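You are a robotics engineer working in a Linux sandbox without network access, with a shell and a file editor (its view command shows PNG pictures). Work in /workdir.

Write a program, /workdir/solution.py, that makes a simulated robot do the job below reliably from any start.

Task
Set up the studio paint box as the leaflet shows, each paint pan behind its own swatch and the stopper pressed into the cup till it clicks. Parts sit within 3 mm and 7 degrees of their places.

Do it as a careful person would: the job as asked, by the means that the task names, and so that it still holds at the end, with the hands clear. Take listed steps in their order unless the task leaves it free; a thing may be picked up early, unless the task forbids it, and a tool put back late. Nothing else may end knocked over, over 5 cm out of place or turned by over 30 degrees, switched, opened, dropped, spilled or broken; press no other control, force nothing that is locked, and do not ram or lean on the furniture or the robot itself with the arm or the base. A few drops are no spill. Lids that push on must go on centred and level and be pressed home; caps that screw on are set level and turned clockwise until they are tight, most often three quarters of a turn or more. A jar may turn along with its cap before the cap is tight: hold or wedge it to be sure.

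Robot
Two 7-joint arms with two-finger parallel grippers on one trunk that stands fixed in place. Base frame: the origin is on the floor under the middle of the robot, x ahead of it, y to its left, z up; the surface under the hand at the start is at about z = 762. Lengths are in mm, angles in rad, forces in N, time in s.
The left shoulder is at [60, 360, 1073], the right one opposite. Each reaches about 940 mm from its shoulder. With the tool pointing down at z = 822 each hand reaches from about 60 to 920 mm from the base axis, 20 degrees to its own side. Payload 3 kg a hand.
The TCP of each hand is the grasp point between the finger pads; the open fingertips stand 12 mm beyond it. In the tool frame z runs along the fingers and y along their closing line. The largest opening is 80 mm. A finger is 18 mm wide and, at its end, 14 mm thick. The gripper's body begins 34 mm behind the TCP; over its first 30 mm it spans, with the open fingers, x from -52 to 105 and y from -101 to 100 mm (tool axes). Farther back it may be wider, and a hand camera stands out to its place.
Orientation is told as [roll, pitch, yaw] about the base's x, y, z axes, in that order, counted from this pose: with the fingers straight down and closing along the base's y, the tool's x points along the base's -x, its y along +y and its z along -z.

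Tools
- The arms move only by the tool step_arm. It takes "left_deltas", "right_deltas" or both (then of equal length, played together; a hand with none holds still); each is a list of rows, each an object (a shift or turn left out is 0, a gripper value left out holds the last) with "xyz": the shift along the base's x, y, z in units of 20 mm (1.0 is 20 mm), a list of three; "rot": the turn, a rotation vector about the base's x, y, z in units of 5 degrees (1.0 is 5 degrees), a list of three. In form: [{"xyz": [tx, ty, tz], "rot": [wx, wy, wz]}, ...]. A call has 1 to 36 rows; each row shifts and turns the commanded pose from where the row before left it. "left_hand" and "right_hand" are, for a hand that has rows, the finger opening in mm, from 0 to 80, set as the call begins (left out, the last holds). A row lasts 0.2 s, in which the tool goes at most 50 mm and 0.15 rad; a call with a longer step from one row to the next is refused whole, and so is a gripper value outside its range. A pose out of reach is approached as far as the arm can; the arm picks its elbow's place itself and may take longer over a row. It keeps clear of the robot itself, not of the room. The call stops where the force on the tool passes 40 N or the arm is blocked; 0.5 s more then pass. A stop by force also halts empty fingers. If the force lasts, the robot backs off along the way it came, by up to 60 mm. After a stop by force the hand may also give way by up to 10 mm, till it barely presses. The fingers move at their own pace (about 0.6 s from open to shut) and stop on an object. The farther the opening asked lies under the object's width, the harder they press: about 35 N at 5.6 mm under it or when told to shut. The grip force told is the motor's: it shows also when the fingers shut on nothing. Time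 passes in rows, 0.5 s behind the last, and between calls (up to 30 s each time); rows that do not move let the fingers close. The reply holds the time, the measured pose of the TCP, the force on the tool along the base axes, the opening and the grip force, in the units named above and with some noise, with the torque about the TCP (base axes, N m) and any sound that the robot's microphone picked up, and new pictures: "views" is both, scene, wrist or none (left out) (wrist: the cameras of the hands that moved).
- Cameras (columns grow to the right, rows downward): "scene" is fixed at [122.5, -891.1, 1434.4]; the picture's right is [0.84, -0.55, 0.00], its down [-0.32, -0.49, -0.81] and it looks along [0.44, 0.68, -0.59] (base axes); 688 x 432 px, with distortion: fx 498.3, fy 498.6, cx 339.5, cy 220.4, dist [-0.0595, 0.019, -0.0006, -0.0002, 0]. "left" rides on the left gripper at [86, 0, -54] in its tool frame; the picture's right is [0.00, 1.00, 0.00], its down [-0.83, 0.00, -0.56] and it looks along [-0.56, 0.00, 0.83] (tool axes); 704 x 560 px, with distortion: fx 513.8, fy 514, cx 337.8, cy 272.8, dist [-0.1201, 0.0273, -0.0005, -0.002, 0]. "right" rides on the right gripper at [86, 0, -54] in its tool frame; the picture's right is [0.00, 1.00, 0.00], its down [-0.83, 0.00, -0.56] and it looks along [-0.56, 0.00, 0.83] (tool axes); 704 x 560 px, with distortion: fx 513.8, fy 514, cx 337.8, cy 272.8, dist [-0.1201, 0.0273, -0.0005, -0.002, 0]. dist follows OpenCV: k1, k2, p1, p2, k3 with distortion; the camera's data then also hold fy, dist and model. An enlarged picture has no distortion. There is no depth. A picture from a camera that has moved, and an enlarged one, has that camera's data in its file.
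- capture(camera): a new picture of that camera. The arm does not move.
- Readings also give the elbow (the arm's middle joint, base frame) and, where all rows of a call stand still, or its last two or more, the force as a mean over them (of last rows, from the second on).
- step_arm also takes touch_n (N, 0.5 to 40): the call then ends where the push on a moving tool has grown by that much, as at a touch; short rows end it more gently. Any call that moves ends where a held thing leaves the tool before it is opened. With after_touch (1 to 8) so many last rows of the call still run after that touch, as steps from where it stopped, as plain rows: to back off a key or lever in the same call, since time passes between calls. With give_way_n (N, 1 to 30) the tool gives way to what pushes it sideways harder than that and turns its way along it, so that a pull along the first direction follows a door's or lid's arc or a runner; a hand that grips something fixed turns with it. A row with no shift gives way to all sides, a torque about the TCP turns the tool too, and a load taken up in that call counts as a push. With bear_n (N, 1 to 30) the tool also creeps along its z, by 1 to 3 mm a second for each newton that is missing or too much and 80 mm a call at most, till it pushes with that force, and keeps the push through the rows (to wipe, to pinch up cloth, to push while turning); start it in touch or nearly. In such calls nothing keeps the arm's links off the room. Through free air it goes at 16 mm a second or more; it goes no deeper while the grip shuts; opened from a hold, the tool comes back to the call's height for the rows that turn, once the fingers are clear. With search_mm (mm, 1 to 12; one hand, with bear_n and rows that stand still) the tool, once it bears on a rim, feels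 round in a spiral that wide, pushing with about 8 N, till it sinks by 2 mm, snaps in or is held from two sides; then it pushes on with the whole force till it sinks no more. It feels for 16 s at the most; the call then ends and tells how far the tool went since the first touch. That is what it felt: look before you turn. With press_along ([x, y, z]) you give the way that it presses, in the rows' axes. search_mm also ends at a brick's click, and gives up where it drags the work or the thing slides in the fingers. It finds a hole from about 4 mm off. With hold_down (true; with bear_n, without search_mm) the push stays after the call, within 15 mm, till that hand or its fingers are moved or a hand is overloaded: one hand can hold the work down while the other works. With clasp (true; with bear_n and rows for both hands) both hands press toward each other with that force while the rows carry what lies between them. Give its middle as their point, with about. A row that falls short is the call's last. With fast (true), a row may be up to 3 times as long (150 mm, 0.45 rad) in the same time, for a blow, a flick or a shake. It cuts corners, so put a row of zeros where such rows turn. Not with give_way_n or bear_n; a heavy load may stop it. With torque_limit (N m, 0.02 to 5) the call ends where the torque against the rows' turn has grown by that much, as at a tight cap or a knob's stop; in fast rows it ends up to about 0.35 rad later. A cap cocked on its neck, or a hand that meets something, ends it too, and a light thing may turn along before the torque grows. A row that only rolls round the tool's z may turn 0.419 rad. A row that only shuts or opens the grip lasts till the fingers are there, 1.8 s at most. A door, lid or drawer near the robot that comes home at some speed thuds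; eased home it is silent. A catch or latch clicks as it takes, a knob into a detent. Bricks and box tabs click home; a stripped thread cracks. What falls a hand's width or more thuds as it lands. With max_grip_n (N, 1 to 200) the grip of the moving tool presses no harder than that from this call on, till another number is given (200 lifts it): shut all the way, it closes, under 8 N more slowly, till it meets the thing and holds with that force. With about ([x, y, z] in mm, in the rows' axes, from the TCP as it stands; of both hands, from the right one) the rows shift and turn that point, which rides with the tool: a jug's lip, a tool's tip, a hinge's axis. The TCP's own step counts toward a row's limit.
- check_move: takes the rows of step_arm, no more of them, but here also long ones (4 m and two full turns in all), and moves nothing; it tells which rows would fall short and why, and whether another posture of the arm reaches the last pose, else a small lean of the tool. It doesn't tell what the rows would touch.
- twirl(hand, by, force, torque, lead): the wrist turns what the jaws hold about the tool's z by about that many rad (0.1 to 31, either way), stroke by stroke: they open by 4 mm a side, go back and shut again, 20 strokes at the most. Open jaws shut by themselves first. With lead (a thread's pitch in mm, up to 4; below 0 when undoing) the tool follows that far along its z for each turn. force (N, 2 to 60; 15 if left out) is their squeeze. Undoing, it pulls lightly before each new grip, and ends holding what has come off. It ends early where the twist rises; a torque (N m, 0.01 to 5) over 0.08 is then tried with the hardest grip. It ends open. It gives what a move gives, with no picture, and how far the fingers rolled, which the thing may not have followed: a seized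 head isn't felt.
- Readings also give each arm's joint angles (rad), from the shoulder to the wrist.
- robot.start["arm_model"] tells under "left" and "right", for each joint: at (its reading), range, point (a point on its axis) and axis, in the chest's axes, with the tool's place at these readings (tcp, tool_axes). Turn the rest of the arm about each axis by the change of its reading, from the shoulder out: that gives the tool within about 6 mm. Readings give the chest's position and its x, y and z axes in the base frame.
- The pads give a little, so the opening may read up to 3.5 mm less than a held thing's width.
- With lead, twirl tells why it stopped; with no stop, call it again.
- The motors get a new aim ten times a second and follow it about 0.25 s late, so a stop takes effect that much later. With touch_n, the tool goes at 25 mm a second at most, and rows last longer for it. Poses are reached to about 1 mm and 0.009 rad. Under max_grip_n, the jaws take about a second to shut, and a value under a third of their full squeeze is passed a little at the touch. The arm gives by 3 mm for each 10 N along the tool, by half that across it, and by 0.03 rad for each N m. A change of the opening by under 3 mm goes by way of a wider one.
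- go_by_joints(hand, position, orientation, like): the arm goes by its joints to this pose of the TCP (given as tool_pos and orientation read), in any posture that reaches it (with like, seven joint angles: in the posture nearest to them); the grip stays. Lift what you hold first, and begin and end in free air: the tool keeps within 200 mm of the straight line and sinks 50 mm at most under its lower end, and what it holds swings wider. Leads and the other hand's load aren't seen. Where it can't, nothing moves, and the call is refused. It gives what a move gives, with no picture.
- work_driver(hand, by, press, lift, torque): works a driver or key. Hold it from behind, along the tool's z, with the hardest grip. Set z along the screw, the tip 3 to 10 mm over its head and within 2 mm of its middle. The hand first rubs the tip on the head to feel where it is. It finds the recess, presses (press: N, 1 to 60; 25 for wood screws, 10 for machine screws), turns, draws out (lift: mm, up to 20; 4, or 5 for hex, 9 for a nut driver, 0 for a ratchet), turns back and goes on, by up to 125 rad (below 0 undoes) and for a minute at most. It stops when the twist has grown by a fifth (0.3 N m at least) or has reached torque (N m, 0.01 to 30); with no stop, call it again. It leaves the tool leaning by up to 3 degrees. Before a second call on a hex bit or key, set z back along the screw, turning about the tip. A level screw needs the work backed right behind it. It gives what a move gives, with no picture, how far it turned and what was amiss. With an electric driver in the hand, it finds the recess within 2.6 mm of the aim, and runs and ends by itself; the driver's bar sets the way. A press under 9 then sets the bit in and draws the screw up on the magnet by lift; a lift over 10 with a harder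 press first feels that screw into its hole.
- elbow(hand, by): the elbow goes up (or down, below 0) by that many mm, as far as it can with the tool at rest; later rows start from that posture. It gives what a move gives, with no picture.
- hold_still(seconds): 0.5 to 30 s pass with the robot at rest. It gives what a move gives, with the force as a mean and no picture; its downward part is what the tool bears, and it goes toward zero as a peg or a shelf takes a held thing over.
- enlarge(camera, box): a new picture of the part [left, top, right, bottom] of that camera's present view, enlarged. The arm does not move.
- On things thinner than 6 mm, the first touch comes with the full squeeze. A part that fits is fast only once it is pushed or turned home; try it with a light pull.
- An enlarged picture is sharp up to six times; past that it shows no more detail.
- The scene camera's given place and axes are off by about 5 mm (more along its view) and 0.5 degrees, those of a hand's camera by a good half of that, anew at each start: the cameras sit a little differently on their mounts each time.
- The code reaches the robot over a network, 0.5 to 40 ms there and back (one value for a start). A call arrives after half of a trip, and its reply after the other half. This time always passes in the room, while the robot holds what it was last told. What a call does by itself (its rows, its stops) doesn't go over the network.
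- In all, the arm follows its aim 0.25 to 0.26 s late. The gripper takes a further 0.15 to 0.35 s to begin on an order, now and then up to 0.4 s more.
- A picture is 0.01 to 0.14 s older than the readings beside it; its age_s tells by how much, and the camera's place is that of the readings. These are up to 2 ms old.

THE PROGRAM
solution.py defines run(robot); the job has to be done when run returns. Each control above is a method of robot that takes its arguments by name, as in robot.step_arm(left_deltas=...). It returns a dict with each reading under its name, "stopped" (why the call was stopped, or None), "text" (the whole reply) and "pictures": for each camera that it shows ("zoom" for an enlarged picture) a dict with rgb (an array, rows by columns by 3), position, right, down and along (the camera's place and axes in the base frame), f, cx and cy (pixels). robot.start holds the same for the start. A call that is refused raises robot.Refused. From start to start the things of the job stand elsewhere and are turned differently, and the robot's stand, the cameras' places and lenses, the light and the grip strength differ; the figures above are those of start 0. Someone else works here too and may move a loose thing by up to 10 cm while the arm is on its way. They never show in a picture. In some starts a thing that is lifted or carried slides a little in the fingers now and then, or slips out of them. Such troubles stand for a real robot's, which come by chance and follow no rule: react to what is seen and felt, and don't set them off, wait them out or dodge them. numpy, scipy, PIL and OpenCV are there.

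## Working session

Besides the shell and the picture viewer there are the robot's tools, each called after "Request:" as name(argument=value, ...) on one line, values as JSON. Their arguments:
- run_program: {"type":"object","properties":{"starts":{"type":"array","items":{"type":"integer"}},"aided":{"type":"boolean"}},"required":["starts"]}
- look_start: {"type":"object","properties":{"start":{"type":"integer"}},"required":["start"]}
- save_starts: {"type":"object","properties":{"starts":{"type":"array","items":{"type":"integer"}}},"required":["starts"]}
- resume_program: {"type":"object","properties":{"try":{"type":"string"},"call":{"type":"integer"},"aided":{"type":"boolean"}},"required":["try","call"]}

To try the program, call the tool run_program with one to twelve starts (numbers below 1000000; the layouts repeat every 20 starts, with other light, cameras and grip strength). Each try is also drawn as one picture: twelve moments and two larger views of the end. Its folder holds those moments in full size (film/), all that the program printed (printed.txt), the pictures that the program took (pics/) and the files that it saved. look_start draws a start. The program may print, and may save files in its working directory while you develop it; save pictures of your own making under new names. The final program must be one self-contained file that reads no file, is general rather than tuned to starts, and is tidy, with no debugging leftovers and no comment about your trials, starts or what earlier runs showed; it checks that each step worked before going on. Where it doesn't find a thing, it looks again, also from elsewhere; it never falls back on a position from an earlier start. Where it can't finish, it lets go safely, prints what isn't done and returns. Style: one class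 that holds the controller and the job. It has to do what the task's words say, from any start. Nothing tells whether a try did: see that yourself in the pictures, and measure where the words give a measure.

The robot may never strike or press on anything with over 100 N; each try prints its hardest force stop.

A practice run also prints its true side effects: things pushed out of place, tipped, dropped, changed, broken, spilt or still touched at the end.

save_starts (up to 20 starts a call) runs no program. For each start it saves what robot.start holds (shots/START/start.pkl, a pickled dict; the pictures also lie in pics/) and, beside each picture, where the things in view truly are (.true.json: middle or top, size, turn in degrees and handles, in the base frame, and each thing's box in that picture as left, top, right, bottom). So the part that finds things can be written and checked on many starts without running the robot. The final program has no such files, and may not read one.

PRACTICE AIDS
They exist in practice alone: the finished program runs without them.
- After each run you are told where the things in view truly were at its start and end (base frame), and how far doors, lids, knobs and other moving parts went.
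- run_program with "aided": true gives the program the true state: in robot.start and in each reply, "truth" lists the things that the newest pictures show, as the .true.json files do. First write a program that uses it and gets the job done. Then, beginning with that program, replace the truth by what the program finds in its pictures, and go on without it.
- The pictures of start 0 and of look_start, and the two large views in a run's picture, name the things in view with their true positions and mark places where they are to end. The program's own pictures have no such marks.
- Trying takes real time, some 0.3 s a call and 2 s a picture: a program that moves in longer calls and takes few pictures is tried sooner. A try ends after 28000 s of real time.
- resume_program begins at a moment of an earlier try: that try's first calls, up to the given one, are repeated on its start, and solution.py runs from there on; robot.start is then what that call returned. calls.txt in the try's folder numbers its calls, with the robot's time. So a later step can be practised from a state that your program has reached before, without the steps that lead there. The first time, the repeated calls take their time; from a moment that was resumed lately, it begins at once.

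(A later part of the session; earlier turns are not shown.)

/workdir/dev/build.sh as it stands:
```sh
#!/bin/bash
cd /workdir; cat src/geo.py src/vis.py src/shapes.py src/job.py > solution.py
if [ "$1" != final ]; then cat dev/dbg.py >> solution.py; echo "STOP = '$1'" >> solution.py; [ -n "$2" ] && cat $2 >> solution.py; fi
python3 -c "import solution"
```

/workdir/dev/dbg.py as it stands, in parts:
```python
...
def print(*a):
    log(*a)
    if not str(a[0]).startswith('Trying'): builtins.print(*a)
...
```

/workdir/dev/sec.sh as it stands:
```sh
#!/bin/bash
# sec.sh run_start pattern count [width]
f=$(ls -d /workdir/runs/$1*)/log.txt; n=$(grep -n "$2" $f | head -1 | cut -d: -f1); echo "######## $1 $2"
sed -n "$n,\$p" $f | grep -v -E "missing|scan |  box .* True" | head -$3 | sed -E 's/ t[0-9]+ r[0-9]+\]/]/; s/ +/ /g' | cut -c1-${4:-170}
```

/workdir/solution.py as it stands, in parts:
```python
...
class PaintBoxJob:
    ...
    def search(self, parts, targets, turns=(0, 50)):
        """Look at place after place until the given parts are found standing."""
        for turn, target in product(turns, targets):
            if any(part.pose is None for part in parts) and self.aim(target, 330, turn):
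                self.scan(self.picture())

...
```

Request:
run_program(starts=[248,245,241,253], aided=true)

```text
start 248: the program ran to its end; ended at 729 s after 566 calls; force stops 0; side effects: none; picture: runs/026_start248/film.png
truly, at the start (base frame, mm): studio paint box middle [663.0, -235.0, 781.0], turned -92.0 degrees; yellow paint pan middle [611.0, -481.0, 778.0], turned -86.0 degrees; orange paint pan middle [609.0, 16.0, 778.0], turned -92.0 degrees; red paint pan middle [675.0, -38.0, 778.0], turned -90.0 degrees; pink paint pan middle [609.0, 124.0, 778.0], turned -95.0 degrees; purple paint pan middle [612.0, -589.0, 778.0], turned -94.0 degrees; blue paint pan middle [691.0, 71.0, 778.0], turned -45.0 degrees; teal paint pan middle [609.0, -38.0, 778.0], turned -85.0 degrees; green paint pan middle [602.0, -541.0, 778.0], turned -63.0 degrees; beige paint pan middle [675.0, 16.0, 778.0], turned -86.0 degrees; brown paint pan middle [611.0, -427.0, 778.0], turned -93.0 degrees; black paint pan middle [609.0, 70.0, 778.0], turned -88.0 degrees; white paint pan middle [675.0, 124.0, 778.0], turned -89.0 degrees; mixing dish middle [704.0, -439.0, 779.0], turned -89.0 degrees; water cup middle [704.0, -517.0, 789.0], turned -89.0 degrees; studio paintbrush middle [735.0, 40.0, 782.0], turned 180.0 degrees
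truly, at the end (base frame, mm): studio paint box middle [662.0, -236.0, 781.0], turned -92.0 degrees; yellow paint pan middle [683.0, -121.0, 787.0], turned -92.0 degrees; orange paint pan middle [683.0, -152.0, 787.0], turned -92.0 degrees; red paint pan middle [681.0, -182.0, 787.0], turned -92.0 degrees; pink paint pan middle [680.0, -214.0, 787.0], turned -92.0 degrees; purple paint pan middle [680.0, -245.0, 787.0], turned -91.0 degrees; blue paint pan middle [678.0, -276.0, 787.0], turned -92.0 degrees; teal paint pan middle [620.0, -119.0, 787.0], turned -92.0 degrees; green paint pan middle [619.0, -149.0, 787.0], turned 88.0 degrees; beige paint pan middle [618.0, -181.0, 787.0], turned -92.0 degrees; brown paint pan middle [617.0, -211.0, 787.0], turned -92.0 degrees; black paint pan middle [615.0, -243.0, 787.0], turned -92.0 degrees; white paint pan middle [614.0, -273.0, 787.0], turned -91.0 degrees; mixing dish middle [608.0, -332.0, 787.0], turned -92.0 degrees; water cup middle [676.0, -334.0, 797.0], turned -76.0 degrees; studio paintbrush middle [733.0, -197.0, 799.0], turned 179.0 degrees
The paint box is set up.

start 245: the program ran to its end; ended at 960 s after 590 calls; force stops 0; side effects: none; picture: runs/026_start245/film.png
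truly, at the start (base frame, mm): studio paint box middle [751.0, -186.0, 781.0], turned -91.0 degrees; yellow paint pan middle [709.0, -446.0, 778.0], turned -87.0 degrees; orange paint pan middle [709.0, 66.0, 778.0], turned -92.0 degrees; red paint pan middle [775.0, 12.0, 778.0], turned -90.0 degrees; pink paint pan middle [709.0, 174.0, 778.0], turned -95.0 degrees; purple paint pan middle [709.0, -554.0, 778.0], turned -95.0 degrees; blue paint pan middle [775.0, 120.0, 778.0], turned -93.0 degrees; teal paint pan middle [709.0, 12.0, 778.0], turned -85.0 degrees; green paint pan middle [709.0, -500.0, 778.0], turned -91.0 degrees; beige paint pan middle [775.0, 66.0, 778.0], turned -86.0 degrees; brown paint pan middle [709.0, -392.0, 778.0], turned -94.0 degrees; black paint pan middle [709.0, 120.0, 778.0], turned -88.0 degrees; white paint pan middle [775.0, 174.0, 778.0], turned -89.0 degrees; mixing dish middle [807.0, -380.0, 779.0], turned -37.0 degrees; water cup middle [802.0, -483.0, 789.0], turned -90.0 degrees; studio paintbrush middle [835.0, 90.0, 782.0], turned 180.0 degrees
truly, at the end (base frame, mm): studio paint box middle [751.0, -186.0, 781.0], turned -91.0 degrees; yellow paint pan middle [771.0, -71.0, 787.0], turned -91.0 degrees; orange paint pan middle [771.0, -101.0, 787.0], turned -91.0 degrees; red paint pan middle [770.0, -133.0, 787.0], turned -91.0 degrees; pink paint pan middle [770.0, -163.0, 787.0], turned -91.0 degrees; purple paint pan middle [769.0, -194.0, 787.0], turned -91.0 degrees; blue paint pan middle [768.0, -225.0, 787.0], turned -91.0 degrees; teal paint pan middle [707.0, -69.0, 786.0], turned -91.0 degrees; green paint pan middle [707.0, -100.0, 786.0], turned -91.0 degrees; beige paint pan middle [706.0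, -131.0, 786.0], turned -91.0 degrees; brown paint pan middle [706.0, -162.0, 786.0], turned -92.0 degrees; black paint pan middle [704.0, -193.0, 786.0], turned -91.0 degrees; white paint pan middle [705.0, -224.0, 786.0], turned -91.0 degrees; mixing dish middle [699.0, -283.0, 787.0], turned 89.0 degrees; water cup middle [767.0, -285.0, 797.0], turned -77.0 degrees; studio paintbrush middle [821.0, -148.0, 799.0], turned 179.0 degrees
The paint box is set up.

start 241: the program ran to its end; ended at 669 s after 483 calls; force stops 0; side effects: none; picture: runs/026_start241/film.png
truly, at the start (base frame, mm): studio paint box middle [619.0, -246.0, 781.0], turned -90.0 degrees; yellow paint pan middle [540.0, -501.0, 778.0], turned 133.0 degrees; orange paint pan middle [559.0, 16.0, 778.0], turned -92.0 degrees; red paint pan middle [625.0, -38.0, 778.0], turned -90.0 degrees; pink paint pan middle [559.0, 124.0, 778.0], turned -95.0 degrees; purple paint pan middle [548.0, -598.0, 778.0], turned 9.0 degrees; blue paint pan middle [625.0, 70.0, 778.0], turned -93.0 degrees; teal paint pan middle [559.0, -38.0, 778.0], turned -85.0 degrees; green paint pan middle [559.0, -550.0, 778.0], turned -91.0 degrees; beige paint pan middle [625.0, 16.0, 778.0], turned -86.0 degrees; brown paint pan middle [559.0, -442.0, 778.0], turned -94.0 degrees; black paint pan middle [559.0, 70.0, 778.0], turned -88.0 degrees; white paint pan middle [622.0, 141.0, 778.0], turned -77.0 degrees; mixing dish middle [662.0, -447.0, 779.0], turned 57.0 degrees; water cup middle [652.0, -533.0, 789.0], turned -90.0 degrees; studio paintbrush middle [685.0, 40.0, 782.0], turned -180.0 degrees
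truly, at the end (base frame, mm): studio paint box middle [618.0, -246.0, 781.0], turned -90.0 degrees; yellow paint pan middle [636.0, -130.0, 787.0], turned 90.0 degrees; orange paint pan middle [636.0, -161.0, 787.0], turned -90.0 degrees; red paint pan middle [636.0, -192.0, 787.0], turned -90.0 degrees; pink paint pan middle [636.0, -224.0, 787.0], turned -90.0 degrees; purple paint pan middle [636.0, -254.0, 787.0], turned -90.0 degrees; blue paint pan middle [637.0, -285.0, 787.0], turned -89.0 degrees; teal paint pan middle [572.0, -130.0, 787.0], turned -90.0 degrees; green paint pan middle [572.0, -162.0, 787.0], turned -90.0 degrees; beige paint pan middle [572.0, -192.0, 787.0], turned -90.0 degrees; brown paint pan middle [572.0, -223.0, 787.0], turned -90.0 degrees; black paint pan middle [573.0, -255.0, 787.0], turned -90.0 degrees; white paint pan middle [573.0, -285.0, 787.0], turned -90.0 degrees; mixing dish middle [568.0, -345.0, 787.0], turned 90.0 degrees; water cup middle [637.0, -344.0, 797.0], turned -74.0 degrees; studio paintbrush middle [689.0, -207.0, 798.0], turned -180.0 degrees
The paint box is set up.

start 253: the program ran to its end; ended at 646 s after 480 calls; force stops 0; side effects: none; picture: runs/026_start253/film.png
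truly, at the start (base frame, mm): studio paint box middle [667.0, -290.0, 781.0], turned -90.0 degrees; yellow paint pan middle [609.0, -546.0, 778.0], turned -87.0 degrees; orange paint pan middle [609.0, -34.0, 778.0], turned -92.0 degrees; red paint pan middle [675.0, -88.0, 778.0], turned -90.0 degrees; pink paint pan middle [609.0, 74.0, 778.0], turned -95.0 degrees; purple paint pan middle [609.0, -654.0, 778.0], turned -95.0 degrees; blue paint pan middle [675.0, 20.0, 778.0], turned -93.0 degrees; teal paint pan middle [596.0, -82.0, 778.0], turned 63.0 degrees; green paint pan middle [609.0, -600.0, 778.0], turned -91.0 degrees; beige paint pan middle [675.0, -34.0, 778.0], turned -86.0 degrees; brown paint pan middle [608.0, -483.0, 778.0], turned 5.0 degrees; black paint pan middle [609.0, 20.0, 778.0], turned -88.0 degrees; white paint pan middle [675.0, 74.0, 778.0], turned -89.0 degrees; mixing dish middle [702.0, -505.0, 779.0], turned -90.0 degrees; water cup middle [702.0, -583.0, 789.0], turned -90.0 degrees; studio paintbrush middle [735.0, -10.0, 782.0], turned 180.0 degrees
truly, at the end (base frame, mm): studio paint box middle [667.0, -290.0, 781.0], turned -90.0 degrees; yellow paint pan middle [685.0, -174.0, 787.0], turned -90.0 degrees; orange paint pan middle [685.0, -205.0, 787.0], turned -90.0 degrees; red paint pan middle [685.0, -237.0, 787.0], turned -90.0 degrees; pink paint pan middle [684.0, -268.0, 787.0], turned -90.0 degrees; purple paint pan middle [685.0, -299.0, 787.0], turned -90.0 degrees; blue paint pan middle [685.0, -329.0, 787.0], turned -90.0 degrees; teal paint pan middle [621.0, -174.0, 787.0], turned 90.0 degrees; green paint pan middle [621.0, -205.0, 787.0], turned -90.0 degrees; beige paint pan middle [621.0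, -236.0, 787.0], turned -90.0 degrees; brown paint pan middle [621.0, -268.0, 787.0], turned 90.0 degrees; black paint pan middle [621.0, -298.0, 787.0], turned -90.0 degrees; white paint pan middle [621.0, -329.0, 787.0], turned -90.0 degrees; mixing dish middle [617.0, -389.0, 787.0], turned -90.0 degrees; water cup middle [685.0, -388.0, 797.0], turned -75.0 degrees; studio paintbrush middle [736.0, -249.0, 799.0], turned 0.0 degrees
The paint box is set up.
```

```bash
cd /workdir; for r in 248 245 241 253; do echo "$r: $(grep -h -E "Trying|SEAT .* False" runs/026_start$r/log.txt | sed -E 's/^\[[^]]*\] *//' | tr '\n' ';')"; done; bash dev/build.sh final; mkdir -p keep/src_v4; cp src/* keep/src_v4/; cp solution.py keep/solution_v4.py; echo "long lines: $(awk 'length>120' solution.py | wc -l)"; python -m pyflakes solution.py 2>&1 | head -3; grep -n -i -E "open\(|pickle|truth|debug|trial" solution.py | head; grep -n "def seat" -A24 solution.py
```

```text
248: SEAT teal pan False [-0.8 -3.7  0.7];Trying again: the hand does not come to its place;Trying again: the dish does not go into its seat;SEAT brush False [-2.3  1.  -0.7];
245: SEAT teal pan False [-0.9 -4.4  0.7];Trying again: the green pan slipped out of the fingers;Trying again: the hand does not come to its place;
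241: Trying again: the hand does not come to its place;SEAT teal pan False [-1.1 -3.7  0.8];
253: Trying again: the hand does not come to its place;SEAT teal pan False [-1.3 -4.   0.7];Trying again: the white pan does not go into its seat;
long lines: 0
python3.13: No module named pyflakes
1383:    def seat(self, part, plan):
1384-        """Put the part in its seat and see that it sits right."""
1385-        self.sounds = ""
1386-        entered = 7 if part.shape is STOPPER else 6 if part.shape is BRUSH else 4       # lower than on the seat's rim
1387-        for _ in range(3):
1388-            self.check_box(part, plan.put.turn)
1389-            if self.lower(part, self.box @ part.seat @ plan.put.turn) < entered:
1390-                break
1391-            self.lift(part)
1392-        else:
1393-            raise Mishap(f"the {part.name} does not go into its seat")
1394-        fast = part.shape is not STOPPER or self.press()
1395-        if part.shape is not STOPPER:
1396-            self.ease_off()
1397-        self.let_go(min(plan.put.opening, part.width + 9))
1398-        if not self.measure(part, part.pose):
1399-            self.lose(part, "is not where it was let go")
1400-        if not self.sits_right(part):       # the box may have shifted
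1401-            self.find_box([self.arm])
1402-        part.home = fast and self.sits_right(part)
1403-
1404-    def transfer(self, part, aside=False):
1405-        """Move a part once. Tells whether there was a way to."""
1406-        plan = self.grasp(part, aside)
1407-        if plan:
```

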